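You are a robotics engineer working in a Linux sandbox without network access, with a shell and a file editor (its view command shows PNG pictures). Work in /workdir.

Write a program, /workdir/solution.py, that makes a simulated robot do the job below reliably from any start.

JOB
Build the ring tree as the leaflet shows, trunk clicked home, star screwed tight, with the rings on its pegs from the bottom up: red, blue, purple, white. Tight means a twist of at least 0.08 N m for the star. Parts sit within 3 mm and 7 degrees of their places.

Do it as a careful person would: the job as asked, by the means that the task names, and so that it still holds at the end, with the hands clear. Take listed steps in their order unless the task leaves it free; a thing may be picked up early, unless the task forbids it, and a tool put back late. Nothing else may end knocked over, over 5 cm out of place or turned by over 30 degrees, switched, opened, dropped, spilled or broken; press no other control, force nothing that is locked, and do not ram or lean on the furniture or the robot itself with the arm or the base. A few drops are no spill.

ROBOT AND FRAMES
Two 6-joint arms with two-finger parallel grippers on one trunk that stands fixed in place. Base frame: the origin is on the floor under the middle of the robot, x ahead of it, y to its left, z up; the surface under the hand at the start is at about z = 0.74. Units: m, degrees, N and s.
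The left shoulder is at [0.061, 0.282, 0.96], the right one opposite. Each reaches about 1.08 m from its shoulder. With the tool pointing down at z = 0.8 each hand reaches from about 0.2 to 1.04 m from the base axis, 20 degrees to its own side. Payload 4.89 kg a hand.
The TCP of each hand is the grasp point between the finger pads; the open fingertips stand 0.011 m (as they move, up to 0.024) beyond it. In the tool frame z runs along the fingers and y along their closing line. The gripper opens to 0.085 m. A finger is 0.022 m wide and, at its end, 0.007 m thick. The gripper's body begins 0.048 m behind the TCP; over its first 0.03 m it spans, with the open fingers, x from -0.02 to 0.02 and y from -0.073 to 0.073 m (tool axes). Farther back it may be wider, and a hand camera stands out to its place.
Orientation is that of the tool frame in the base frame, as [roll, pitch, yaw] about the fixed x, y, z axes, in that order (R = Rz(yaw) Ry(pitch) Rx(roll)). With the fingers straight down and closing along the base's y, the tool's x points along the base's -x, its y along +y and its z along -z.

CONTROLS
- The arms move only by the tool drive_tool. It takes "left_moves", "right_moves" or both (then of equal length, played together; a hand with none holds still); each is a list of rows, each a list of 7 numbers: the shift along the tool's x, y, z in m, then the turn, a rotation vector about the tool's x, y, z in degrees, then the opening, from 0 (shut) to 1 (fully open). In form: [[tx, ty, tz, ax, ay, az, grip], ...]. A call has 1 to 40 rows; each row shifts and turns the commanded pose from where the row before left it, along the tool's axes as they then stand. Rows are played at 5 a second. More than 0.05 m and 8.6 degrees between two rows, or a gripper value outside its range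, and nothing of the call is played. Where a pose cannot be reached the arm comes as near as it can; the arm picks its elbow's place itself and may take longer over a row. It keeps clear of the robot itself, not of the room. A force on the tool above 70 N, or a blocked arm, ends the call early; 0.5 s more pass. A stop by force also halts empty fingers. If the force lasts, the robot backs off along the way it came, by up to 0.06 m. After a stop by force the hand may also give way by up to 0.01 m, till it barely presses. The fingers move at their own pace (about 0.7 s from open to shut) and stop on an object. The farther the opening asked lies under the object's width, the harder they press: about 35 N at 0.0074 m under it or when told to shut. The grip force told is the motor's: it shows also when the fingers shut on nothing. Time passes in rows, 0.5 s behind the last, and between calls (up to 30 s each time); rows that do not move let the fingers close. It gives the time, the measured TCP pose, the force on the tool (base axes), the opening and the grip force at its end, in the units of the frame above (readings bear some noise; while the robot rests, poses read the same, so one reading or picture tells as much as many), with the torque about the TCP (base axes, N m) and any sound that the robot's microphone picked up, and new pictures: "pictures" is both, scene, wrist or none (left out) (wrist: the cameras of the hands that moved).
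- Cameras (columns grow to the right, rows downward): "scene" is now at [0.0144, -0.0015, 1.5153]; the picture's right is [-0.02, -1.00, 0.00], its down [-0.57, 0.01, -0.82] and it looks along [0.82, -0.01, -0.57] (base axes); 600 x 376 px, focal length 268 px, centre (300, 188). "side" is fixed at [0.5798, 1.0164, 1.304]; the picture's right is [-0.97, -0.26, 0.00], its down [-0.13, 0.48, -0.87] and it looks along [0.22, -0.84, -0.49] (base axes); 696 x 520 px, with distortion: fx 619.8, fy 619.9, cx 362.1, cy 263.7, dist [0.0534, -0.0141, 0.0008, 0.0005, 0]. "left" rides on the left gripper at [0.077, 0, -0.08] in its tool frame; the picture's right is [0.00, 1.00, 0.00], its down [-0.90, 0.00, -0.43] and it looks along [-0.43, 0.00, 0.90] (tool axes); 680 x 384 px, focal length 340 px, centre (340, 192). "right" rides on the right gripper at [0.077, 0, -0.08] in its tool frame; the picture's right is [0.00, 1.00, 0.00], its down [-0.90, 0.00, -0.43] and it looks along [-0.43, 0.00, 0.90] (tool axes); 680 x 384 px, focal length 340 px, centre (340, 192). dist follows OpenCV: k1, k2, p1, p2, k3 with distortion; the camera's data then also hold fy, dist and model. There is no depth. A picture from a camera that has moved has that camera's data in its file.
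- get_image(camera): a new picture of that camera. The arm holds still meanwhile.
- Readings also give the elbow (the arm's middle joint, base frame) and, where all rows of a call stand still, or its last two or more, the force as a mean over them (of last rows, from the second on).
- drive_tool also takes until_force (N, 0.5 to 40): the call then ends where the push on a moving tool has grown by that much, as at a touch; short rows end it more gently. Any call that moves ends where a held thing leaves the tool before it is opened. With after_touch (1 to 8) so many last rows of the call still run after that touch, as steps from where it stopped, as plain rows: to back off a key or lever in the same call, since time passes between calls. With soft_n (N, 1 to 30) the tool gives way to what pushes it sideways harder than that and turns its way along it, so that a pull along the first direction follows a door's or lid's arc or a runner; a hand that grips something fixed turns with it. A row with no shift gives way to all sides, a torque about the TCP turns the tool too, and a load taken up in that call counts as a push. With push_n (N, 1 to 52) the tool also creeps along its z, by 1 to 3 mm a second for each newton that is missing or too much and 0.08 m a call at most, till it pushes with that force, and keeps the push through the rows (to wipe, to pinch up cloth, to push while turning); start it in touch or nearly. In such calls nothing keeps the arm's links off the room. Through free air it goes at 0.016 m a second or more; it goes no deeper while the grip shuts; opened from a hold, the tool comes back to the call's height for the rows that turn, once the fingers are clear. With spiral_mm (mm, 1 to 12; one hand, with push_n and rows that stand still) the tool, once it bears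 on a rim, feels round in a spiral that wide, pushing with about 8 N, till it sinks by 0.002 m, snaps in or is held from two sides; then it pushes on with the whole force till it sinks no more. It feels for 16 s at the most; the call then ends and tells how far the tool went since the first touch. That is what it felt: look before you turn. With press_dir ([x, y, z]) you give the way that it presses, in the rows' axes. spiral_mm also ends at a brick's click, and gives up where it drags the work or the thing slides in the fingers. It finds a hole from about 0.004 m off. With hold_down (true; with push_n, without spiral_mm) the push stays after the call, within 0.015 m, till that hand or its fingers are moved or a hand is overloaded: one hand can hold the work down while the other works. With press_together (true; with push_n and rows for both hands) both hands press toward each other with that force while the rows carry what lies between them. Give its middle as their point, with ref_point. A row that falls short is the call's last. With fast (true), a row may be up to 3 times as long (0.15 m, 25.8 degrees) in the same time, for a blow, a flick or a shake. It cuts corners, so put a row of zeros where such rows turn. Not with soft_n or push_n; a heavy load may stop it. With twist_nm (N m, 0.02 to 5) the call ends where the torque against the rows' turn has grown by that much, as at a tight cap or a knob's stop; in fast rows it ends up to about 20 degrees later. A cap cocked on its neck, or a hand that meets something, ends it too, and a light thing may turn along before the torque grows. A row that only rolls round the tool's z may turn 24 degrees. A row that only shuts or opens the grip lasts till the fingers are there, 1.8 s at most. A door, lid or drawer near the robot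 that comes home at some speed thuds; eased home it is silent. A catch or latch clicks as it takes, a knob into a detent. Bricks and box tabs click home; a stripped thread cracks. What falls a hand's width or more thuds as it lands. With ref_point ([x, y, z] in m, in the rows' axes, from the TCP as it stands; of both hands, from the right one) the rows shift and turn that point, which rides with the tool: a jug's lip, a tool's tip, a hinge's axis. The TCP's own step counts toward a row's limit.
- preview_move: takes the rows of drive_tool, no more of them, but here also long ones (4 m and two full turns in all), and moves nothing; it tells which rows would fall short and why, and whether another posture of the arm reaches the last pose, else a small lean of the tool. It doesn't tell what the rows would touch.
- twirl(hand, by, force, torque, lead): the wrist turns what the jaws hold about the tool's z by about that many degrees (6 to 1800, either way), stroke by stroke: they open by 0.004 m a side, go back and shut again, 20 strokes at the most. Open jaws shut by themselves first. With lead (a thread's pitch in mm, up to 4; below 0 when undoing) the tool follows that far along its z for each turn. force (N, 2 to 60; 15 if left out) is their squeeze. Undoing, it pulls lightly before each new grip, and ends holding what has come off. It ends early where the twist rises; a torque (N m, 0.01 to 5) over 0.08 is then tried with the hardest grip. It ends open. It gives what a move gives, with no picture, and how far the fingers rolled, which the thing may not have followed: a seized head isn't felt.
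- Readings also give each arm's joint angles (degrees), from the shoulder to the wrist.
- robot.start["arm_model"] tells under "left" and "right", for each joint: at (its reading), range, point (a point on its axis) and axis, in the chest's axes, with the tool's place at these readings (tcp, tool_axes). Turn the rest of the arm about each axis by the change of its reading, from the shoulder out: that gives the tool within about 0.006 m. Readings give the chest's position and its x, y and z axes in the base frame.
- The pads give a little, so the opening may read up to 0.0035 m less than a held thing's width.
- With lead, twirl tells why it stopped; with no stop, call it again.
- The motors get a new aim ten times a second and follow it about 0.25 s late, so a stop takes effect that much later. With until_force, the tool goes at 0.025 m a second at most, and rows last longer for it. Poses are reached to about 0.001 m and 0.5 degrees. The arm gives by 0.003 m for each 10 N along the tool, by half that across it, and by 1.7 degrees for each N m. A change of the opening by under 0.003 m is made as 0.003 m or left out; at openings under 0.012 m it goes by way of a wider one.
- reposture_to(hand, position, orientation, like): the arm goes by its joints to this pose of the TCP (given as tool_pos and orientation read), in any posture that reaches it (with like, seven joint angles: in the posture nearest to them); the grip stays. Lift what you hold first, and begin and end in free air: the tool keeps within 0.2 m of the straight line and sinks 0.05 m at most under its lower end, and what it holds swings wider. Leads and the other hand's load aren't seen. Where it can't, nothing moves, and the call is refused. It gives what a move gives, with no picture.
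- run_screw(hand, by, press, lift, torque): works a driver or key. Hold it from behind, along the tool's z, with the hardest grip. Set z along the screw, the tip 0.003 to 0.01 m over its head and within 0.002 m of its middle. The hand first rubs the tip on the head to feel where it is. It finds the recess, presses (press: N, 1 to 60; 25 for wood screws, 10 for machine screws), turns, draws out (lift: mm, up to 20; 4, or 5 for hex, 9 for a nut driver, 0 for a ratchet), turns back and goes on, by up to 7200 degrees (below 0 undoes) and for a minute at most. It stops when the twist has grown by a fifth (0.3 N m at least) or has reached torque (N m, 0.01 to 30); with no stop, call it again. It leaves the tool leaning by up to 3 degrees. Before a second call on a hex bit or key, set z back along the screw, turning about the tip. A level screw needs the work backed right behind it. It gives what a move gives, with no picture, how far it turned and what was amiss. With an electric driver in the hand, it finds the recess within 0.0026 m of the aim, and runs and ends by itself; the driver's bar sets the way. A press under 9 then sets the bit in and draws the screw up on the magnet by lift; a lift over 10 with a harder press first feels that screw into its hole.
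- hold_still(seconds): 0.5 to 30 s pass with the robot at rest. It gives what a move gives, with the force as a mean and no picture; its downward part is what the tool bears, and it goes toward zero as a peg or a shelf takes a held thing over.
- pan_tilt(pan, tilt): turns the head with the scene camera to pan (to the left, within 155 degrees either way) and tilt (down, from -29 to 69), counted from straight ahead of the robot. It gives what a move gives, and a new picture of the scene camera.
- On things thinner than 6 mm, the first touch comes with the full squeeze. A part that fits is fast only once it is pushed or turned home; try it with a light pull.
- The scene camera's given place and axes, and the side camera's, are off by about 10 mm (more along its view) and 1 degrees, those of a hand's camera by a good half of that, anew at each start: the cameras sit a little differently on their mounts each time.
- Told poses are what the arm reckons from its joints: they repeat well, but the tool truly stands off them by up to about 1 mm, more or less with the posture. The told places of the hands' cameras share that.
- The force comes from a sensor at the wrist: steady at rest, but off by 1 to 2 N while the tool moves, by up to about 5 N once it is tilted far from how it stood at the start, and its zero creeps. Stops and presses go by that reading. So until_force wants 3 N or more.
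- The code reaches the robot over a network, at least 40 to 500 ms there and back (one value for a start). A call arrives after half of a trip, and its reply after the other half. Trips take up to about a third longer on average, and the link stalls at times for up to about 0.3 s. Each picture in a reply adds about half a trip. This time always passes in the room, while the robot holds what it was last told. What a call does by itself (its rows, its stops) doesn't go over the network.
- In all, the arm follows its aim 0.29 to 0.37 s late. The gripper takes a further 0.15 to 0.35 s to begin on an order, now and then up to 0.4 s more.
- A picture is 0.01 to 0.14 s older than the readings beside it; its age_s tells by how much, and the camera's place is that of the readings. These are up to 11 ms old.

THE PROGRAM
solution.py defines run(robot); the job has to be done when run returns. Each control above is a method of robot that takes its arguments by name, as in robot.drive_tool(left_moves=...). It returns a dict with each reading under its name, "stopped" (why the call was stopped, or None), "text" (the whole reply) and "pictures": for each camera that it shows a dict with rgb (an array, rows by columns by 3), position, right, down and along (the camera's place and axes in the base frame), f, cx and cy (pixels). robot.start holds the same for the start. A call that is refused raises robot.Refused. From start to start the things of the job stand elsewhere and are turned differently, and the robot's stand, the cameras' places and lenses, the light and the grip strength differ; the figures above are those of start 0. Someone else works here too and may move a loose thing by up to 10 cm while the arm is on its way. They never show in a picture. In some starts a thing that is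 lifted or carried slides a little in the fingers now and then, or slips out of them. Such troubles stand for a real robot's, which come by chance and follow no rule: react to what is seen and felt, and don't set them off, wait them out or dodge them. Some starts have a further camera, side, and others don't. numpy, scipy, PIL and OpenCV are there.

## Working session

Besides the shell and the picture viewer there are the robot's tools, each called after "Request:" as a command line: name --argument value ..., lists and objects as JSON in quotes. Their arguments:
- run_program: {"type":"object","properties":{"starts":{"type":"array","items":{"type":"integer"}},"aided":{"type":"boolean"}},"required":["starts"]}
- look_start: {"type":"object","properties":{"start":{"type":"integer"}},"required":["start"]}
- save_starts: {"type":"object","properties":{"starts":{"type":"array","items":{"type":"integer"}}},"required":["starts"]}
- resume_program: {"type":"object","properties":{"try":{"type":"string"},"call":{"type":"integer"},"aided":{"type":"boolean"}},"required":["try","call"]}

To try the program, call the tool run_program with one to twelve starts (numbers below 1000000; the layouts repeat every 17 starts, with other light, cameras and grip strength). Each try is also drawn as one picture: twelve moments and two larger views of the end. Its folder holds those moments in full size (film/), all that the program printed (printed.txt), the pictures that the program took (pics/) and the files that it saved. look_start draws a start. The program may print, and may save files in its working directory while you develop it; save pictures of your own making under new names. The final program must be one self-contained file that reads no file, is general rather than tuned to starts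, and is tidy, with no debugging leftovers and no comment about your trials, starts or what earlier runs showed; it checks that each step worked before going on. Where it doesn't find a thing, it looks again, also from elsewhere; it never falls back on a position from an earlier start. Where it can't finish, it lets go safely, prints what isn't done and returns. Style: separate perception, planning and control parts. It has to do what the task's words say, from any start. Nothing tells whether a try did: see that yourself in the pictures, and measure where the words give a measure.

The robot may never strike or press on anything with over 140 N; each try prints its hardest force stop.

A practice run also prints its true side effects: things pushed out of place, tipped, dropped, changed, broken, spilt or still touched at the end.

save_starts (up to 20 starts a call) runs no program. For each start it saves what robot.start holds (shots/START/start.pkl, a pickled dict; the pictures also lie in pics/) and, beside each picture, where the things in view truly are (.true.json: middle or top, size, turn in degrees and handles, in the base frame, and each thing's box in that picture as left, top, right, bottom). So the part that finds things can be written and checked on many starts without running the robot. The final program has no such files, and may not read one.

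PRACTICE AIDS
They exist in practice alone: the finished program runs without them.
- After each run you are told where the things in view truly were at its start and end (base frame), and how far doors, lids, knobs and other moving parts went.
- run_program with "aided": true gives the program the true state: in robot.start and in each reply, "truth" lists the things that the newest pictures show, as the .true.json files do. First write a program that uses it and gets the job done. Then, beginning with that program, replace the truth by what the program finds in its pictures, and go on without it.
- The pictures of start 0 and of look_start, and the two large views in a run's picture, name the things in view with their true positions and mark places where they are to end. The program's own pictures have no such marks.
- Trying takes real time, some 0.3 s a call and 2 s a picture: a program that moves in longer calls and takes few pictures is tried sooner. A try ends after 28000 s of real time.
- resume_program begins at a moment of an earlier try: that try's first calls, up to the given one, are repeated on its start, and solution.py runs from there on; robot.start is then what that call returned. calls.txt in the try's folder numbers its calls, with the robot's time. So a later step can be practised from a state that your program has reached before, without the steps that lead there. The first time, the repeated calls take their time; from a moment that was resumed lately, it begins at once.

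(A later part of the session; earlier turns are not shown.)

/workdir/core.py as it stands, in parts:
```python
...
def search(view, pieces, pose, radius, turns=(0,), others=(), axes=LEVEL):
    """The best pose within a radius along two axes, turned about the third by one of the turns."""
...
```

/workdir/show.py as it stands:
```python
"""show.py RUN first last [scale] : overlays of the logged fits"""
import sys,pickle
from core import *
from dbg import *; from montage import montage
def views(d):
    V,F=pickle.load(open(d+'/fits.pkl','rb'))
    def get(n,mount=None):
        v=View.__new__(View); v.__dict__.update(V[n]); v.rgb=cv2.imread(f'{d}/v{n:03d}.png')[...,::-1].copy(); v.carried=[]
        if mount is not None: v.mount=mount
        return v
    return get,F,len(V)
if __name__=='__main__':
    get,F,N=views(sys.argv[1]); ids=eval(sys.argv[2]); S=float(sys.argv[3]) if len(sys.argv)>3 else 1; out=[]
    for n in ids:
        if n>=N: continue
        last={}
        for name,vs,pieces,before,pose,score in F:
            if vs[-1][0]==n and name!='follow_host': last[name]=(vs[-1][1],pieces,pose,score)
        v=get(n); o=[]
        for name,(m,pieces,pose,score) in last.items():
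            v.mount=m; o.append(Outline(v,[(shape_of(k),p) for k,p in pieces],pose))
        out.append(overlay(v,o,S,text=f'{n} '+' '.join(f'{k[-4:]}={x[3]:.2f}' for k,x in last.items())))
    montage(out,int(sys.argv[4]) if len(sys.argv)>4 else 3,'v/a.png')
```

```bash
cd /workdir && sed -n 290,545p src/p6_bench.py; cat src/p7_job.py
```

```text
        if seat.kind == "trunk" and seat.host:
            facing = bearing(over_seat(0)[:3, 2])
            view = self.view_of(hand.side, seat.host.middle, 0.26, [45, 35, 55], [facing, facing - 25, facing + 25], 0)
            if view:
                self.look_at_tree([view])
        self.go(hand, over_seat(seat.entry + STAGING))
        views = []
        for leeway in (1, 1, 1, 1.3, 1.6, 2):
            views.append(self.look_at_load())
            if seat.host and not self.look_at_tree(views[:1] + views[1:][-1:], seat.host) and len(views) == 1:
                self.look_past_load(over_seat(seat.entry + STAGING))
            goal = over_seat(seat.entry + HOVER)
            if self.space(hand, seat).gap_along(over_seat(0), goal, load.grasp.opening, LEEWAY, GRAZING) < GRAZING:
                raise Trouble(f"the {load.part.name} can't be put down the way it is held")
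            miss = distance(load.pose, goal @ inverse(load.grasp.pose))
            if max(miss / 0.0009, angle_between(hand.pose, goal) / 0.8) < leeway * (1 if seat.host else 3):
                return
            hand.slide(goal, 0.012)
        raise Trouble(f"the {load.part.name} won't line up")

    def look_past_load(self, staging):
        """Looks at the tree from both sides of a pose from which the held part hides it."""
        hand, views = self.load.hand, []
        for aside in (staging @ shift(y=0.055), staging @ shift(y=-0.055)):
            if self.space(hand).gap_at(aside, hand.width, self.load.points) >= ROOMY:
                self.go(hand, aside)
                views.append(self.look_at_load())
        if views:
            self.look_at_tree(views)
        self.go(hand, staging)

    def thread(self, seat, turned):
        """Steps a held bough over the trunk's end, too gently to tilt it in the fingers; tells if it got over.

        The chamfer pushes it toward the middle. The flat end doesn't, and then it is tried a little to each side.
        """
        hand = self.load.hand
        start = raised(seat.pose @ turned @ self.load.grasp.pose, seat.entry - STUD_LENGTH + 0.002)
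        asides = [0.0018 * sign * seat.pose[:3, axis] for axis in (0, 1) for sign in (1, -1)]
        idle, highest = hand.weigh(hand.pose), 0.0
        hand.feel(start, TOUCH, stride=0.0012)
        for _ in range(60):
            push = hand.weigh(raised(hand.pose, -0.0012)) - idle
            if push[2] < 2.8:
                if hand.height < start[2, 3] - 0.009:
                    return True
                continue
            highest = max(highest, hand.height)
            if np.linalg.norm(push[:2]) > 1 or hand.height < highest - 0.0012:
                hand.slide(shift(*apply(turn("z", bearing(push)), (0.0009, 0, 0.002))) @ hand.pose)
            elif asides:
                hand.slide(shift(*asides.pop(0)) @ start)
            else:
                break
        return False

    def lower(self, seat, turned):
        """Lowers the held part onto its seat, giving way sideways and feeling for the way in; tells if it got there."""
        load, hand = self.load, self.load.hand
        floor, stalls = (seat.pose @ turned @ load.grasp.pose)[2, 3], 0
        yielding = {"soft_n": 2} if seat.host else {}
        push = 6 if np.linalg.norm(load.grasp.pose[:2, 3]) > 0.035 else 9
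        for _ in range(16):
            before = hand.height - floor
            if stalls == 0:
                crawl = before > seat.entry - 0.012 or before < 0.02
                depth = min(before + 0.001 if crawl else before - 0.005, 0.034 if crawl else 0.09)
                hand.feel(raised(hand.pose, -depth), TOUCH, stride=0.0012 if crawl else 0.0024, **yielding)
            else:
                hand.press(push, 2, **yielding if stalls == 1 else {"spiral_mm": 4})
            left = hand.height - floor
            if not load.held:
                raise Trouble(f"the {load.part.name} slipped out")
            stalls = 0 if before - left > 0.002 else stalls + 1
            seated = stalls > bool(seat.host) and left < 0.007 and not seat.screws
            if left < 0.0028 or seated:
                return True
            if stalls > 2 * bool(seat.host):
                break
        return False

    def lift_off(self, seat, turned):
        """Draws the held part back up, gently, till it is clear of its seat."""
        hand = self.load.hand
        clear = (seat.pose @ turned @ self.load.grasp.pose)[2, 3] + seat.entry + HOVER
        for _ in range(6):
            if hand.height < clear:
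                hand.feel(raised(hand.pose, min(0.09, clear + 0.003 - hand.height)), 10, stride=0.0024, soft_n=2)

    def release(self):
        """Opens the fingers and draws the hand back. The part counts as on the tree once it is seen on its seat."""
        load, self.load = self.load, None
        part, hand, seat = load.part, load.hand, load.seat
        part.pose = min((seat.pose @ turned for turned in seat.turns), key=lambda pose: angle_between(pose, load.pose))
        hand.grip(load.grasp.opening)
        self.back_off(hand)
        if seat.host:
            view = self.view_showing(part, [hand.look()], hand.side)
            if not view:
                raise Trouble(f"the {part.name} isn't on its seat")
            self.scene.loose.remove(part)
            self.scene.tree.append(part)
            part.pose = part.pose if seat.screws else seat.pose
            self.look_at_tree([view], part)

    def back_off(self, hand):
        way = self.space(hand).way_out(hand.pose, hand.opening, LEEWAY, least=0.0005)
        hand.slide(way[0] if way else raised(hand.pose, 0.07))

    def put(self, seat, turned):
        """Puts the held part on a seat."""
        self.load.seat = seat
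        for _ in range(2):
            self.line_up(seat, turned)
            if (not seat.threads or self.thread(seat, turned)) and self.lower(seat, turned):
                if seat.screws:
                    self.screw_stroke(self.load.hand, self.load.pose[:3, 3])
                return self.release()
            self.lift_off(seat, turned)
        raise Trouble(f"the {self.load.part.name} won't go down")

    def carry_out(self, plan):
        """Moves a part; till that has worked, its pose is doubted and the hold counts as failed."""
        hold, self.doubted = (plan.side, plan.grasp), [plan.part]
        self.scene.failures[hold] += 1
        if plan.drags:
            self.drag(plan)
        else:
            self.pick(plan)
            self.put(plan.seat, plan.turned)
            self.scene.failures[hold] -= 1
        if plan.drags or plan.seat.tips:
            self.survey()
        self.doubted = []

    # ---- after trouble

    def free_hands(self):
        """Brings both hands into free air, with nothing in them."""
        load = self.load
        if load and not load.held:
            if load.seat.host and np.linalg.norm((load.pose - load.seat.pose)[:2, 3]) < 0.03:
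                with suppress(Trouble):
                    self.release()
            else:
                self.load = None
                load.hand.grip(load.grasp.opening)
        for hand in self.hands.values():
            if self.space(hand).gap(hand.joints, hand.opening) < ROOMY:
                self.back_off(hand)
        if self.load:
            self.set_aside()

    def set_aside(self):
        """Puts the held part on a free spot of the table."""
        load, scene = self.load, self.scene
        self.look_at_load()
        space = self.space(load.hand)
        kind = load.part.kind
        for height, rest in itertools.product((0, 0.006), (lying(kind), laid(kind, load.pose))):
            for pose in itertools.islice(scene.free_places(load.part, rest, scene.tree), 80):
                seat = Seat(kind, raised(pose, height))
                placing = plan_place(space, seat, load.grasp)
                if placing:
                    return self.put(seat, placing[1])
        raise Trouble(f"there is no place to put the {load.part.name} down")

    def withdraw(self):
        """Lets go of anything held, where need be on whatever lies under it, and takes both hands clear."""
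        with suppress(Trouble):
            self.free_hands()
        with suppress(Trouble):
            if self.load:
                load, self.load = self.load, None
                load.hand.feel(raised(load.hand.pose, TABLE_Z - apply(load.hand.pose, load.points)[:, 2].min()), TOUCH)
                load.hand.grip(load.grasp.opening)
                self.back_off(load.hand)
        for hand in self.hands.values():
            with suppress(Trouble):
                self.park(hand)

    # ---- the trunk and the star

    def hover_over_trunk(self, tools, opening):
        """Takes the hand that gets there best to over one of the poses, given in the trunk's frame."""
        trunk, options = self.scene.tree[1], []
        for side, tool in itertools.product(SIDES, tools):
            joints = joints_for(side, raised(trunk.pose @ tool, 0.03), LEEWAY)
            if joints is not None and self.scene.space(side).gap(joints, opening) > TIGHT:
                options.append((strain(joints), side, tool))
        if not options:
            raise Trouble("the top of the trunk is out of reach")
        _, side, tool = min(options, key=lambda option: option[0])
        hand = self.use(side)
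        hand.opening = opening
        self.go(hand, raised(trunk.pose @ tool, 0.03))
        self.look_at_tree([hand.look()])
        return hand, trunk.pose @ tool

    def click_trunk(self):
        """Presses the trunk down with shut fingers, harder and harder, till it snaps into the socket."""
        if any("snap" in hand.sounds for hand in self.hands.values()):
            return
        top = shift(z=TRUNK_LENGTH + STUD_LENGTH + fingertip(0))
        hand, tool = self.hover_over_trunk([top @ aim(yaw, 0) for yaw in range(0, 360, 15)], 0.0)
        hand.slide(raised(tool, 0.01))
        if hand.feel(raised(tool, -0.004), 4, 0.014):
            for force in (20, 30, 40, 48, 52):
                if "snap" not in hand.sounds:
                    hand.press(force, 2)
        hand.slide(raised(tool, 0.03))
        if "snap" not in hand.sounds:
            raise Trouble("the trunk didn't click")

    @staticmethod
    def screw_stroke(hand, centre):
        """Turns the held star clockwise by up to half a turn; tells whether it has come tight."""
        idle = hand.torque[2]
        if hand.roll_to(90) < 5 or not hand.spin(centre, hand.roll_to(90), 5, push_n=4, twist_nm=0.1):
            return False
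        for _ in range(20):
            hand.spin(centre, 1.5, 1)
            if hand.torque[2] - idle > TIGHT_TWIST:
                return True
        return False

    def tighten_star(self):
        """Screws the star down, half a turn at a time, till the twist shows that it is tight."""
        trunk, star = self.scene.tree[1], next(part for part in self.scene.tree if part.kind == "star")
        grasp, opening = STEPS[-1].seat(self.scene.tree).grasps[0], 0.07
        hand, tool = self.hover_over_trunk(
            [inverse(trunk.pose) @ star.pose @ twin @ grasp.pose for twin in symmetries("star")], opening)
        centre = tool[:3, 3]
        try:
            for _ in range(MOST_STROKES):
                hand.slide(tool, 0.008)
                hand.grip(0)
                if abs(hand.width - grasp.width) > 0.003:
                    raise Trouble("the fingers missed the star")
                tight = self.screw_stroke(hand, centre)
                star.pose = make_pose(star.pose[:3, 3], (hand.pose @ inverse(grasp.pose))[:3, :3])
                if tight:
                    star.pose[:3, 3] = apply(trunk.pose, (0, 0, TRUNK_LENGTH + 0.001))
                    return
                hand.grip(opening)
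                hand.pose = hand.measured_pose
                hand.spin(centre, -180, 23)
                tool = shift(*centre) @ aim(bearing(-hand.pose[:3, 0]), 0)
            raise Trouble("the star won't come tight")
        finally:
            hand.grip(opening)
            self.back_off(hand)


# ======================================================================================
# 6. The job
# ======================================================================================

class Job:
    """Works through the leaflet, and gets back on track after trouble."""

    MOST_TRIES = 18

    def __init__(self, robot):
        self.bench = Bench(robot)
        self.scene = self.bench.scene
        self.done = set()

    def build(self):
        self.bench.first_survey()
        self.persist(self.prepare)
        for _ in range(3):
            for step in STEPS:
                if step not in self.done:
                    self.persist(self.advance, step)
                    self.done.add(step)
                    self.scene.failures.clear()
            self.persist(self.inspect)
            if len(self.done) == len(STEPS):
                return
        raise Trouble("parts don't stay on the tree")

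    def persist(self, action, *arguments):
        """Repeats an action till it tells that it is done, and looks things over anew after each trouble."""
        unsure, reason = False, "it took too many moves"
        for _ in range(self.MOST_TRIES):
            try:
                if unsure:
                    self.bench.free_hands()
                    self.bench.survey()
                unsure = False
                if action(*arguments):
                    return
            except Trouble as trouble:
                unsure, reason = not isinstance(trouble, Moved), str(trouble)
        raise Trouble(reason)

    def prepare(self):
        """Makes one move toward having the base and all parts where the hands can work; tells when they are."""
        base, site = self.scene.tree[0], self.scene.site()
        if site is None:
            raise Trouble("there is no place to build the tree")
        plan = self.scene.timely_move(site)
        if plan is None and distance(site, base.pose) < 0.001:
            base.pose = site
            return True
        plan = plan or self.scene.direct(base, Seat("base", site))
        if plan is None:
            raise Trouble("the base can't be brought within reach")
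        self.bench.carry_out(plan)
        return False

    def advance(self, step):
        """Makes one move toward a step; tells when it is done."""
        if not self.scene.has(step):
            plan = self.scene.plan(step)
            if plan is None:
                self.bench.doubted = self.scene.parts_for(step)
                raise Trouble(f"no {step.name} was found within reach")
            self.bench.carry_out(plan)
            if plan.seat.host is None:
                return False
        if step.kind == "trunk":
            self.bench.click_trunk()
        if step.kind == "star":
            self.bench.tighten_star()
        return True

    def inspect(self):
        """Looks whether the rings and the star are still on the tree, and takes back the steps of any that aren't."""
        bench, tree = self.bench, self.scene.tree
        views = list(bench.views_round(tree[1].middle, 0.34))
        if views:
            bench.look_at_tree(views)
        lost = [part for part in tree if part.kind in ("ring", "star") and not bench.view_showing(part, views)]
        if lost:
            self.scene.tree = [part for part in tree if part not in lost]
            self.done = {step for step in self.done if self.scene.has(step)}
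            bench.survey()
        return True


def run(robot):
    job = Job(robot)
    try:
        job.build()
        print("The ring tree is built, its trunk clicked home and its star tight.")
    except Trouble as trouble:
        print(f"Stopped because {trouble}. Not done:", "; ".join(str(step) for step in STEPS if step not in job.done))
    finally:
        job.bench.withdraw()
```

```bash
cd /workdir && cat dev_tuck.py; cat dev_log.py | head -120; cat t19.py; ls runs | tail -20
```

```text
# ---- tucks each part under the tree before its step, to practise the recovery
_RNG = np.random.default_rng(5)
def tuck(b, part):
    s = b.scene; base = s.tree[0].middle
    for _ in range(12):
        d = _RNG.uniform(60, 300); rest = on_table(0, 0, _RNG.uniform(0, 360)) @ lying(part.kind)
        for r in np.arange(0.07, 0.14, 0.001):
            pose = shift(*(base[:2] + r * np.array([math.cos(math.radians(d)), math.sin(math.radians(d))]))) @ rest
            if np.linalg.norm(apply(pose, part.shape.skin)[:, :2] - base[:2], axis=1).min() > 0.0725: break
        sc, moved = s.changed(part, pose)
        if any(overlap(moved, o) for o in sc.loose if o is not moved) or any(sc.picker(moved)(*h) for _, h in sc.holds(grasps_of(part.kind))): continue
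        out = sc.dragging(moved)
        first = out and s.direct(part, Seat(part.kind, out.seat.pose))
        if not first: continue
        b.carry_out(first); part.pose = out.seat.pose
        sp = s.space(out.side, part); way = sp.way_out(part.pose @ out.grasp.pose, out.grasp.opening)
        b.drag(replace(out, part=part, seat=Seat(part.kind, raised(pose, -0.002)), approach=way[0]))
        say("TUCKED", part.name, "dir %.0f" % d, part.middle.round(3)); b.doubted = [part]
        raise Trouble("tucked for practice")
    say("NOT TUCKED", part.name)
_advance, _TUCKED = Job.advance, set()
def _advance2(self, step):
    if step not in _TUCKED and not self.scene.has(step) and self.scene.parts_for(step):
        _TUCKED.add(step); tuck(self.bench, self.scene.parts_for(step)[0])
    return _advance(self, step)
Job.advance = _advance2
def _first(self): load_state(self, STATE)
Bench.first_survey = _first
Job.prepare = lambda self: True
STATE = "/workdir/runs/020_start25/s321.pkl"


# ---- development hooks
import pickle as _pk, time as _time, traceback as _tb
_LOG = open("log.txt", "w", buffering=1)
_VIEWS, _FITS, _T = [], [], [0.0]
np.set_printoptions(precision=4, suppress=True, linewidth=200)
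def say(*a): print("%6.1f" % _T[0], *a, file=_LOG)
def _delta(a, b):
    return "d(mm)=%s r=%s" % (((b[:3, 3] - a[:3, 3]) * 1000).round(1), Rotation.from_matrix(b[:3, :3] @ a[:3, :3].T).as_rotvec(degrees=True).round(1))
_look = Hand.look
def _look2(self):
    before = self.pose; v = _look(self); v.number = len(_VIEWS); v.truth = _LAST[0].get('truth')
    _VIEWS.append({k: x for k, x in v.__dict__.items() if k != "rgb"}); cv2.imwrite("v%03d.png" % v.number, v.rgb[..., ::-1])
    say("   look", self.side[0], "v%d" % v.number, "call", _CALLS[0], _delta(before, v.tool), "re", (self.reading_error * 1000).round(1), "w", self.width)
    return v
Hand.look = _look2
_CALLS, _LAST = [0], [None]
_init = Hand.__init__
class _Counting:
    def __init__(s, r): s.r = r
    def __getattr__(s, n):
        a = getattr(s.r, n)
        if n in ("drive_tool", "get_image", "hold_still", "twirl", "pan_tilt"):
            def f(**k):
                _CALLS[0] += 1
                _LAST[0] = a(**k)
                return _LAST[0]
            return f
        return a
def _init2(self, robot, side): _init(self, _Counting(robot), side)
Hand.__init__ = _init2
_play = Hand.play
def _play2(self, poses, **o):
    goal = poses[-1]; r = _play(self, poses, **o); _T[0] = self.reply["time_s"]
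    extra = {k: v for k, v in self.reply.items() if not k.startswith(("left", "right", "chest", "head")) and k not in ("time_s", "text", "pictures", "stopped", "truth", "taken", "stops so far") and not k.startswith("stopped in") and v}
    if r or o or extra or len(poses) == 2:
        say("   play", self.side[0], len(poses), {k: v for k, v in o.items() if k != "press_dir"}, "stop:", r and r.replace("stopped in ", "").replace("the force on the tool changed by as much as was asked", "TOUCH").split(";")[0], "off", ((self.measured_pose - goal)[:3, 3] * 1000).round(1), "z %.4f" % (self.height - TABLE_Z), "F", self.force.round(1), "Tz %.3f" % self.torque[2], "j6 %.0f" % self.joints[5], "w", self.width, extra or "")
    return r
Hand.play = _play2
def _wrap_fit(name, pose_of, kinds_of):
    f = globals()[name]
    def g(*a, **k):
        views = a[0] if isinstance(a[0], list) else [a[0]]
        before = pose_of(a).copy(); fit = f(*a, **k)
        if _QUIET[0] == 0:
            pieces = kinds_of(a, before)
            say("  ", name, pieces[0][0], "v", [v.number for v in views], "sc %.2f sn %.2f n %d" % (fit.score, fit.snug, fit.edges), _delta(before, fit.pose))
            _FITS.append((name, [(v.number, v.mount) for v in views], pieces, before, fit.pose, fit.score))
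        return fit
    globals()[name] = g
_QUIET = [0]
_sightings = sightings
def sightings(*a, **k):
    _QUIET[0] += 1
    try: return _sightings(*a, **k)
    finally: _QUIET[0] -= 1
_wrap_fit("locate", lambda a: a[2], lambda a, b: [(a[1], np.eye(4))])
_wrap_fit("follow_load", lambda a: a[2], lambda a, b: [(a[1], np.eye(4))])
_wrap_fit("follow_tree", lambda a: a[1][0].pose, lambda a, b: [(p.kind, inverse(b) @ p.pose) for p in a[1]])
_wrap_fit("follow_bough", lambda a: a[1].pose, lambda a, b: [(a[1].kind, np.eye(4))])
_find_parts = find_parts
def find_parts(views, *a, **k):
    r = _find_parts(views, *a, **k)
    if r: say("FOUND v", [v.number for v in views], len(r), "; ".join("%s %.3f %.3f s%.2f" % (p.kind, *p.middle[:2], p.score) + (" %s" % p.colour_votes.round(0) if p.kind == "ring" else "") for p in r))
    return r
_identify = identify
def identify(views, close, kinds, cloud, others):
    r = _identify(views, close, kinds, cloud, others)
    T = [t for v in close for t in v.truth or [] if r and r.kind.split()[-1] in t['name']]
    t = min(T, key=lambda t: np.linalg.norm(r.middle - t['centre']), default=None)
    say("HUNT", kinds, "at", cloud.mean(axis=0).round(3), "v", [v.number for v in close], r and (r.kind, r.middle.round(3), "lean %.0f" % lean(r.pose)), t and ("err", ((r.middle - t['centre']) * 1000).round(), t['tilt']))
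    return r
_fit_stray = fit_stray
def fit_stray(views, kind, cloud, others):
    fit = _fit_stray(views, kind, cloud, others)
    say("   stray", kind, "sc %.2f sn %.2f share %.2f" % (fit.score, fit.snug, fit.share))
    for v in views: _FITS.append(("stray", [(v.number, v.mount)], [(kind, np.eye(4))], fit.pose, fit.pose, fit.score))
    return fit
_survey = Bench.survey
def _survey2(self):
    keep_state(self, "s%03d" % _CALLS[0]); say("SURVEY call", _CALLS[0], "doubted", [p.name for p in self.doubted]); _survey(self); say("SURVEYED missing", dict(self.scene.missing()))
Bench.survey = _survey2
_pick = Bench.pick
def _pick2(self, plan):
    g = plan.grasp
    keep_state(self, "s%03d" % _CALLS[0])
    say("PICK", plan.part.name, plan.part.middle[:2].round(3), plan.side, "tilt", round(180 - lean(g.pose)), "cam", "low" if g.pose[2, 0] <= 1e-6 else "high", "at", g.pose[:3, 3].round(3), "cost %.1f" % plan.cost, "to", plan.seat.host.kind if plan.seat.host else plan.seat.pose[:2, 3].round(3), "call", _CALLS[0])
    return _pick(self, plan)
Bench.pick = _pick2
_drag = Bench.drag
def _drag2(self, plan):
    tool = plan.part.pose @ plan.grasp.pose
    keep_state(self, "s%03d" % _CALLS[0])
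    say("DRAG", plan.part.name, plan.part.middle.round(3), plan.side, "tilt", round(180 - lean(tool)), "az", round(bearing(tool[:3, 2])), "w %.3f" % plan.grasp.width, "cost %.1f" % plan.cost, "by", (plan.seat.pose - plan.part.pose)[:2, 3].round(3), "call", _CALLS[0])
    return _drag(self, plan)
Bench.drag = _drag2
_tinit = Trouble.__init__
def _tinit2(self, *a):
    Exception.__init__(self, *a); say("TROUBLE", *a)
Trouble.__init__ = _tinit2
def _save(bench=None):
    _pk.dump((_VIEWS, _FITS), open("fits.pkl", "wb"))
def keep_state(bench, name):
    s = bench.scene
    _pk.dump(dict(tree=[(p.kind, p.pose, p.colour, p.colour_votes, p.score) for p in s.tree], loose=[(p.kind, p.pose, p.colour, p.colour_votes, p.score) for p in s.loose], leaflet=s.leaflet, area=s.area.points, mounts={k: h.mount for k, h in bench.hands.items()}, sounds={k: h.sounds for k, h in bench.hands.items()}, calls=_CALLS[0]), open(name + ".pkl", "wb"))
def load_state(bench, path):
    d, s = _pk.load(open(path, "rb")), bench.scene
    s.tree, s.loose = ([Part(k, p, sc, v, c) for k, p, c, v, sc in d[n]] for n in ("tree", "loose"))
    s.leaflet, s.area = d["leaflet"], ConvexHull(d["area"])
    for k, h in bench.hands.items(): h.mount, h.sounds = d["mounts"][k], d["sounds"][k]
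    _CALLS[0] = d["calls"]

_presence = presence
def presence(view, kind, pose, others=()):
    r = _presence(view, kind, pose, others)
    say("   presence", kind, "v%d" % view.number, "%.2f" % r, band_votes(view, pose, others).round(1) if kind == "ring" else "")
    return r
_run = run
def run(robot):
"""replay hunts: t19.py RUN [max] ; ONLY=view ids"""
from t17 import *
import re,glob,os,core
def events(run):
    d='runs/'+run; first=0; seen=-1; out=[]
    for l in open(d+'/log.txt'):
        if ' look ' in l: seen=int(re.search(r' v(\d+) ',l)[1]); call=int(re.search(r'call (\d+)',l)[1])
        if 'SURVEY call' in l: first=seen+1
        if 'HUNT' in l:
            m=re.search(r"HUNT (\[.*?\]) at \[(.*?)\] v (\[.*?\]) (\S+)",l)
            out.append((eval(m[1]),np.array(m[2].split(),float),eval(m[3]),first,call,m[4]!='None'))
    return out
if __name__=='__main__':
  for run in sys.argv[1:]:
    d='runs/'+run; get,F,N=views(d); states=sorted(int(f.split('/s')[-1][:-4]) for f in glob.glob(d+'/s[0-9]*.pkl')); done=[]
    for kinds,spot,close,first,call,ok in events(run):
        if os.environ.get('ONLY') and close[0] not in eval(os.environ['ONLY']): continue
        if sum(np.linalg.norm(spot-p)<.03 for p in done)>=2: continue
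        done.append(spot); later=[s for s in states if s>=call]
        sc,_=state(d,'s%03d'%(later[0] if later else states[-1]))
        gone=[p for p in sc.loose if p.kind in kinds and np.linalg.norm(p.middle-spot)<(.15 if is_long(p.kind) else .025)]
        things=as_things([p for p in sc.tree+sc.loose if p not in gone]+[Part('leaflet',sc.leaflet@turn('y',LEAFLET_LEAN))])
        V=[get(n) for n in range(first,close[-1]+1)]; t=time.time()
        C=stray_clouds(V[:-len(close)],paint_of(kinds[0]),things,*TABLE_BOX)
        C=[c for c in C if np.linalg.norm(c.mean(0)-spot)<.05] or [spot[None]]
        fits=[]; f0=core.fit_stray
        core.fit_stray=lambda *a: fits.append(f0(*a)) or fits[-1]
        r=identify(V,V[-len(close):],kinds,C[0],things); core.fit_stray=f0
        T=[t for v in V for t in v.truth or [] if r and r.kind.split()[-1] in t['name']]
        tt=min(T,key=lambda t:np.linalg.norm(r.middle-t['centre']),default=None)
        print(run[-2:],close[0],kinds[0][:7],'was',int(ok),'gone',len(gone),' '.join('%.2f/%.2f'%(f.score,f.snug) for f in fits),r and 'lean %.0f'%lean(r.pose),tt and (((r.middle-tt['centre'])*1000).round().astype(int).tolist(),tt['tilt']),'t%.0f'%(time.time()-t),flush=True)
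016_start1
017_start1
018_start17
018_start19
018_start20
018_start21
019_start17
020_start23
020_start25
020_start27
020_start28
020_start30
020_start33
021_start35
021_start37
021_start39
022_start27
023_start27
024_start27
025_start25
```

```bash
cd /workdir && cat t17.py; grep -h -E "HUNT|stray" runs/025_start25/log.txt | cut -c1-220; for r in runs/018* runs/019* runs/020* runs/021*; do echo $r $(grep -c HUNT $r/log.txt); done; cat t22.py | head -30
```

```text
"""offline stray finder: t17.py RUN state views kind"""
import sys,pickle,time
from show import *
np.set_printoptions(precision=3,suppress=True,linewidth=160)
def state(d,name):
    s=pickle.load(open(f'{d}/{name}.pkl','rb'))
    tree,loose=([Part(k,p,sc,v,c) for k,p,c,v,sc in s[n]] for n in ('tree','loose'))
    return Scene(tree,loose,s['leaflet'],ConvexHull(s['area'])),s
if __name__=='__main__':
    d='runs/'+sys.argv[1]; get,F,N=views(d); sc,s=state(d,sys.argv[2]); V=[get(n) for n in eval(sys.argv[3])]; kinds=sys.argv[4].split(',')
    known=[p for p in sc.tree+sc.loose if p.kind not in kinds]
    out=[]
    for kind in kinds:
        things=as_things(known)+[(shape_of('leaflet'),sc.leaflet@turn('y',LEAFLET_LEAN))]
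        t=time.time()
        C=stray_clouds(V,paint_of(kind),things,np.r_[sc.area.min_bound-.12,TABLE_Z+.002],np.r_[sc.area.max_bound+.12,TABLE_Z+.07])
        print('t',time.time()-t,[(len(c),c.mean(0),np.ptp(c,axis=0)) for c in C[:3]]); t=time.time()
        c=C[0]; near=sorted([v for v in V if v.shows(c.mean(0))],key=lambda v:np.linalg.norm(v.project(c.mean(0))-v.centre))[:3]
        f=fit_stray(near,kind,c,things); print(kind,'t',time.time()-t,f.score,f.snug,f.share,Part(kind,f.pose).middle,lean(f.pose))
        known.append(Part(kind,f.pose))
        out+=[overlay(v,[Outline(v,alone(kind),f.pose,things)],1.6,40) for v in near]
    montage(out,3,'v/a.png')
1072.3    stray top bough sc 0.43 sn 0.19 share 0.97
1072.3 HUNT ['top bough'] at [0.852 0.286 0.752] v [23, 24, 25] None None
1104.7    stray top bough sc 0.86 sn 0.66 share 0.77
1104.7 HUNT ['top bough'] at [0.828 0.308 0.77 ] v [26, 27, 28] ('top bough', array([0.866, 0.278, 0.745]), 'lean 0') ('err', array([ 46.,  74., -88.]), 0)
1198.5    stray top bough sc 0.52 sn 0.39 share 0.33
1198.5 HUNT ['top bough'] at [0.838 0.274 0.772] v [38, 39, 40] None None
1230.0    stray top bough sc 0.59 sn 0.26 share 0.73
1230.0 HUNT ['top bough'] at [0.796 0.308 0.814] v [41, 42, 43] None None
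1271.7    stray top bough sc 0.87 sn 0.69 share 0.93
1271.7 HUNT ['top bough'] at [0.863 0.276 0.753] v [47, 48, 49] ('top bough', array([0.873, 0.27 , 0.746]), 'lean 0') ('err', array([ 53.,  67., -87.]), 0)
1372.1    stray top bough sc 0.85 sn 0.69 share 0.96
1372.1 HUNT ['top bough'] at [0.866 0.277 0.753] v [59, 60, 61] ('top bough', array([0.876, 0.268, 0.746]), 'lean 0') ('err', array([ 57.,  65., -87.]), 0)
1470.6    stray top bough sc 0.93 sn 0.70 share 0.74
1470.6 HUNT ['top bough'] at [0.851 0.278 0.761] v [71, 72, 73] ('top bough', array([0.879, 0.266, 0.746]), 'lean 0') ('err', array([ 60.,  63., -87.]), 0)
1564.5    stray top bough sc 0.58 sn 0.40 share 0.40
1564.5 HUNT ['top bough'] at [0.84  0.272 0.773] v [83, 84, 85] None None
1615.7    stray top bough sc 0.86 sn 0.71 share 0.95
1615.7 HUNT ['top bough'] at [0.875 0.272 0.753] v [89, 90] ('top bough', array([0.881, 0.264, 0.745]), 'lean 0') ('err', array([ 62.,  61., -88.]), 0)
1683.5    stray top bough sc 0.80 sn 0.64 share 0.95
1683.5 HUNT ['top bough'] at [0.88  0.269 0.751] v [100] ('top bough', array([0.883, 0.261, 0.746]), 'lean 0') ('err', array([ 64.,  58., -87.]), 0)
1773.1    stray top bough sc 0.44 sn 0.24 share 1.00
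1773.1 HUNT ['top bough'] at [0.885 0.251 0.773] v [110, 111] None None
1797.0    stray top bough sc 0.55 sn 0.43 share 0.71
1797.0 HUNT ['top bough'] at [0.832 0.275 0.778] v [112, 113, 114] ('top bough', array([0.88 , 0.266, 0.767]), 'lean 65') ('err', array([ 61.,  63., -66.]), 0)
1866.6    stray top bough sc 0.49 sn 0.31 share 0.48
1866.6 HUNT ['top bough'] at [0.844 0.265 0.773] v [124, 125, 126] ('top bough', array([0.863, 0.271, 0.774]), 'lean 86') ('err', array([ 44.,  68., -59.]), 0)
1949.0    stray top bough sc 0.80 sn 0.68 share 0.95
1949.0 HUNT ['top bough'] at [0.888 0.257 0.754] v [136] ('top bough', array([0.889, 0.251, 0.746]), 'lean 0') ('err', array([ 70.,  48., -87.]), 0)
2019.8    stray top bough sc 0.58 sn 0.36 share 1.00
2019.8 HUNT ['top bough'] at [0.884 0.249 0.774] v [146] ('top bough', array([0.878, 0.3  , 0.79 ]), 'lean 95') ('err', array([ 59.,  97., -43.]), 0)
2088.6    stray top bough sc 0.63 sn 0.34 share 0.60
2088.6 HUNT ['top bough'] at [0.846 0.263 0.772] v [156, 157] ('top bough', array([0.82 , 0.286, 0.803]), 'lean 105') ('err', array([  1.,  83., -30.]), 0)
runs/018_start17 0
runs/018_start19 0
runs/018_start20 0
runs/018_start21 0
runs/019_start17 0
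runs/020_start23 0
runs/020_start25 0
runs/020_start27 0
runs/020_start28 0
runs/020_start30 0
runs/020_start33 0
runs/021_start35 88
runs/021_start37 109
runs/021_start39 57
from t17 import *
import core
for run,close,cloud,parts in pickle.load(open('v/ringhunts.pkl','rb'))[int(sys.argv[1])::2]:
    get,F,N=views('runs/'+run); V=[get(n) for n in close]; things=[(shape_of(k),p) for k,p in parts]; t=time.time()
    f=fit_stray(V,'ring',cloud,things)
    flat=max((locate(v,'ring',on_table(*cloud.mean(0)[:2]),.015,(0,),things) for v in V),key=lambda f:f.score)
    flat=refine(V,alone('ring'),flat.pose,resting('ring',flat.pose),things)
    print(run[-2:],close[0],cloud.mean(0),'free %.2f/%.2f lean %.0f'%(f.score,f.snug,lean(f.pose)),Part('ring',f.pose).middle,'flat %.2f/%.2f'%(flat.score,flat.snug),'t%.0f'%(time.time()-t),flush=True)
```

```bash
cd /workdir && python3 - <<'E'
import re,glob,collections
rows=[]
for r in sorted(glob.glob('runs/02[01]*'))+sorted(glob.glob('runs/01[0-9]*')):
    try: L=open(r+'/log.txt').read().split('\n')
    except: continue
    st={}
    for l in L:
        m=re.search(r'stray (.*?) sc (\S+) sn (\S+) share (\S+)',l)
        if m: st[m[1]]=tuple(map(float,m.groups()[1:]))
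        m=re.search(r"HUNT .* v (\[.*?\]) \('(.*?)', array\(\[(.*?)\]\), 'lean (\d+)'\) (.*)",l)
        if m and m[2] in st: rows.append((m[2],*st[m[2]],float(m[3].split(',')[2]),int(m[4]),r[-2:],m[1],re.sub(r'\s+','',m[5]).replace("('err',array","")))
for k in sorted(set(r[0] for r in rows)):
    R=sorted([r for r in rows if r[0]==k],key=lambda r:r[1]+r[2])
    print(k,len(R))
    for r in R[:7]: print('   ',r[1:])
E
```

```text
bead 6
    (0.73, 0.56, 1.0, 0.755, 90, '35', '[100, 101, 102]', '([-0.,-1.,0.]),90)')
    (0.72, 0.61, 1.0, 0.755, 90, '39', '[102, 103, 104]', '([0.,1.,0.]),90)')
    (0.79, 0.59, 1.0, 0.753, 0, '37', '[25, 26, 27]', '([-2.,1.,-0.]),0)')
    (0.83, 0.62, 1.0, 0.752, 0, '35', '[113, 114, 115]', '([0.,-1.,-1.]),0)')
    (0.81, 0.64, 1.0, 0.753, 0, '39', '[271, 272, 273]', '([1.,1.,0.]),180)')
    (0.91, 0.7, 1.0, 0.756, 90, '39', '[165, 166, 167]', '([1.,1.,1.]),90)')
long bough 2
    (0.87, 0.66, 1.0, 0.767, 8, '39', '[129]', '([0.,1.,0.]),7)')
    (0.88, 0.81, 1.0, 0.756, 0, '35', '[131, 132, 133]', '([0.,-1.,-1.]),0)')
longest bough 2
    (0.86, 0.79, 1.0, 0.756, 0, '35', '[46, 47, 48]', '([1.,-1.,-1.]),0)')
    (0.97, 0.82, 1.0, 0.751, 115, '39', '[35, 36, 37]', '([1.,1.,-0.]),119)')
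medium bough 2
    (0.86, 0.71, 1.0, 0.755, 89, '39', '[190, 191, 192]', '([1.,1.,0.]),90)')
    (0.86, 0.79, 1.0, 0.756, 0, '35', '[186, 187, 188]', '([1.,-1.,-1.]),0)')
ring 23
    (0.41, 0.51, 1.0, 0.752, 95, '35', '[572, 573, 574]', '([1.,-1.,1.]),90)')
    (0.47, 0.54, 1.0, 0.752, 92, '35', '[486, 487, 488]', '([0.,-1.,1.]),90)')
    (0.46, 0.56, 1.0, 0.751, 92, '35', '[411, 412, 413]', '([0.,-1.,0.]),90)')
    (0.49, 0.53, 1.0, 0.751, 91, '35', '[463, 464, 465]', '([1.,-1.,0.]),90)')
    (0.47, 0.55, 1.0, 0.752, 92, '35', '[509, 510, 511]', '([0.,-1.,1.]),90)')
    (0.48, 0.55, 1.0, 0.752, 91, '35', '[368, 369, 370]', '([0.,-1.,1.]),90)')
    (0.47, 0.57, 1.0, 0.751, 91, '35', '[552, 553, 554]', '([0.,-1.,0.]),90)')
short bough 2
    (0.76, 0.62, 1.0, 0.757, 0, '39', '[41, 42, 43]', '([0.,1.,-0.]),0)')
    (0.82, 0.66, 1.0, 0.757, 0, '39', '[289, 290, 291]', '([1.,0.,-0.]),0)')
trunk 2
    (0.7, 0.73, 1.0, 0.746, 90, '37', '[22, 23, 24]', 'None')
    (0.77, 0.74, 1.0, 0.748, 90, '37', '[53, 54, 55]', 'None')
```

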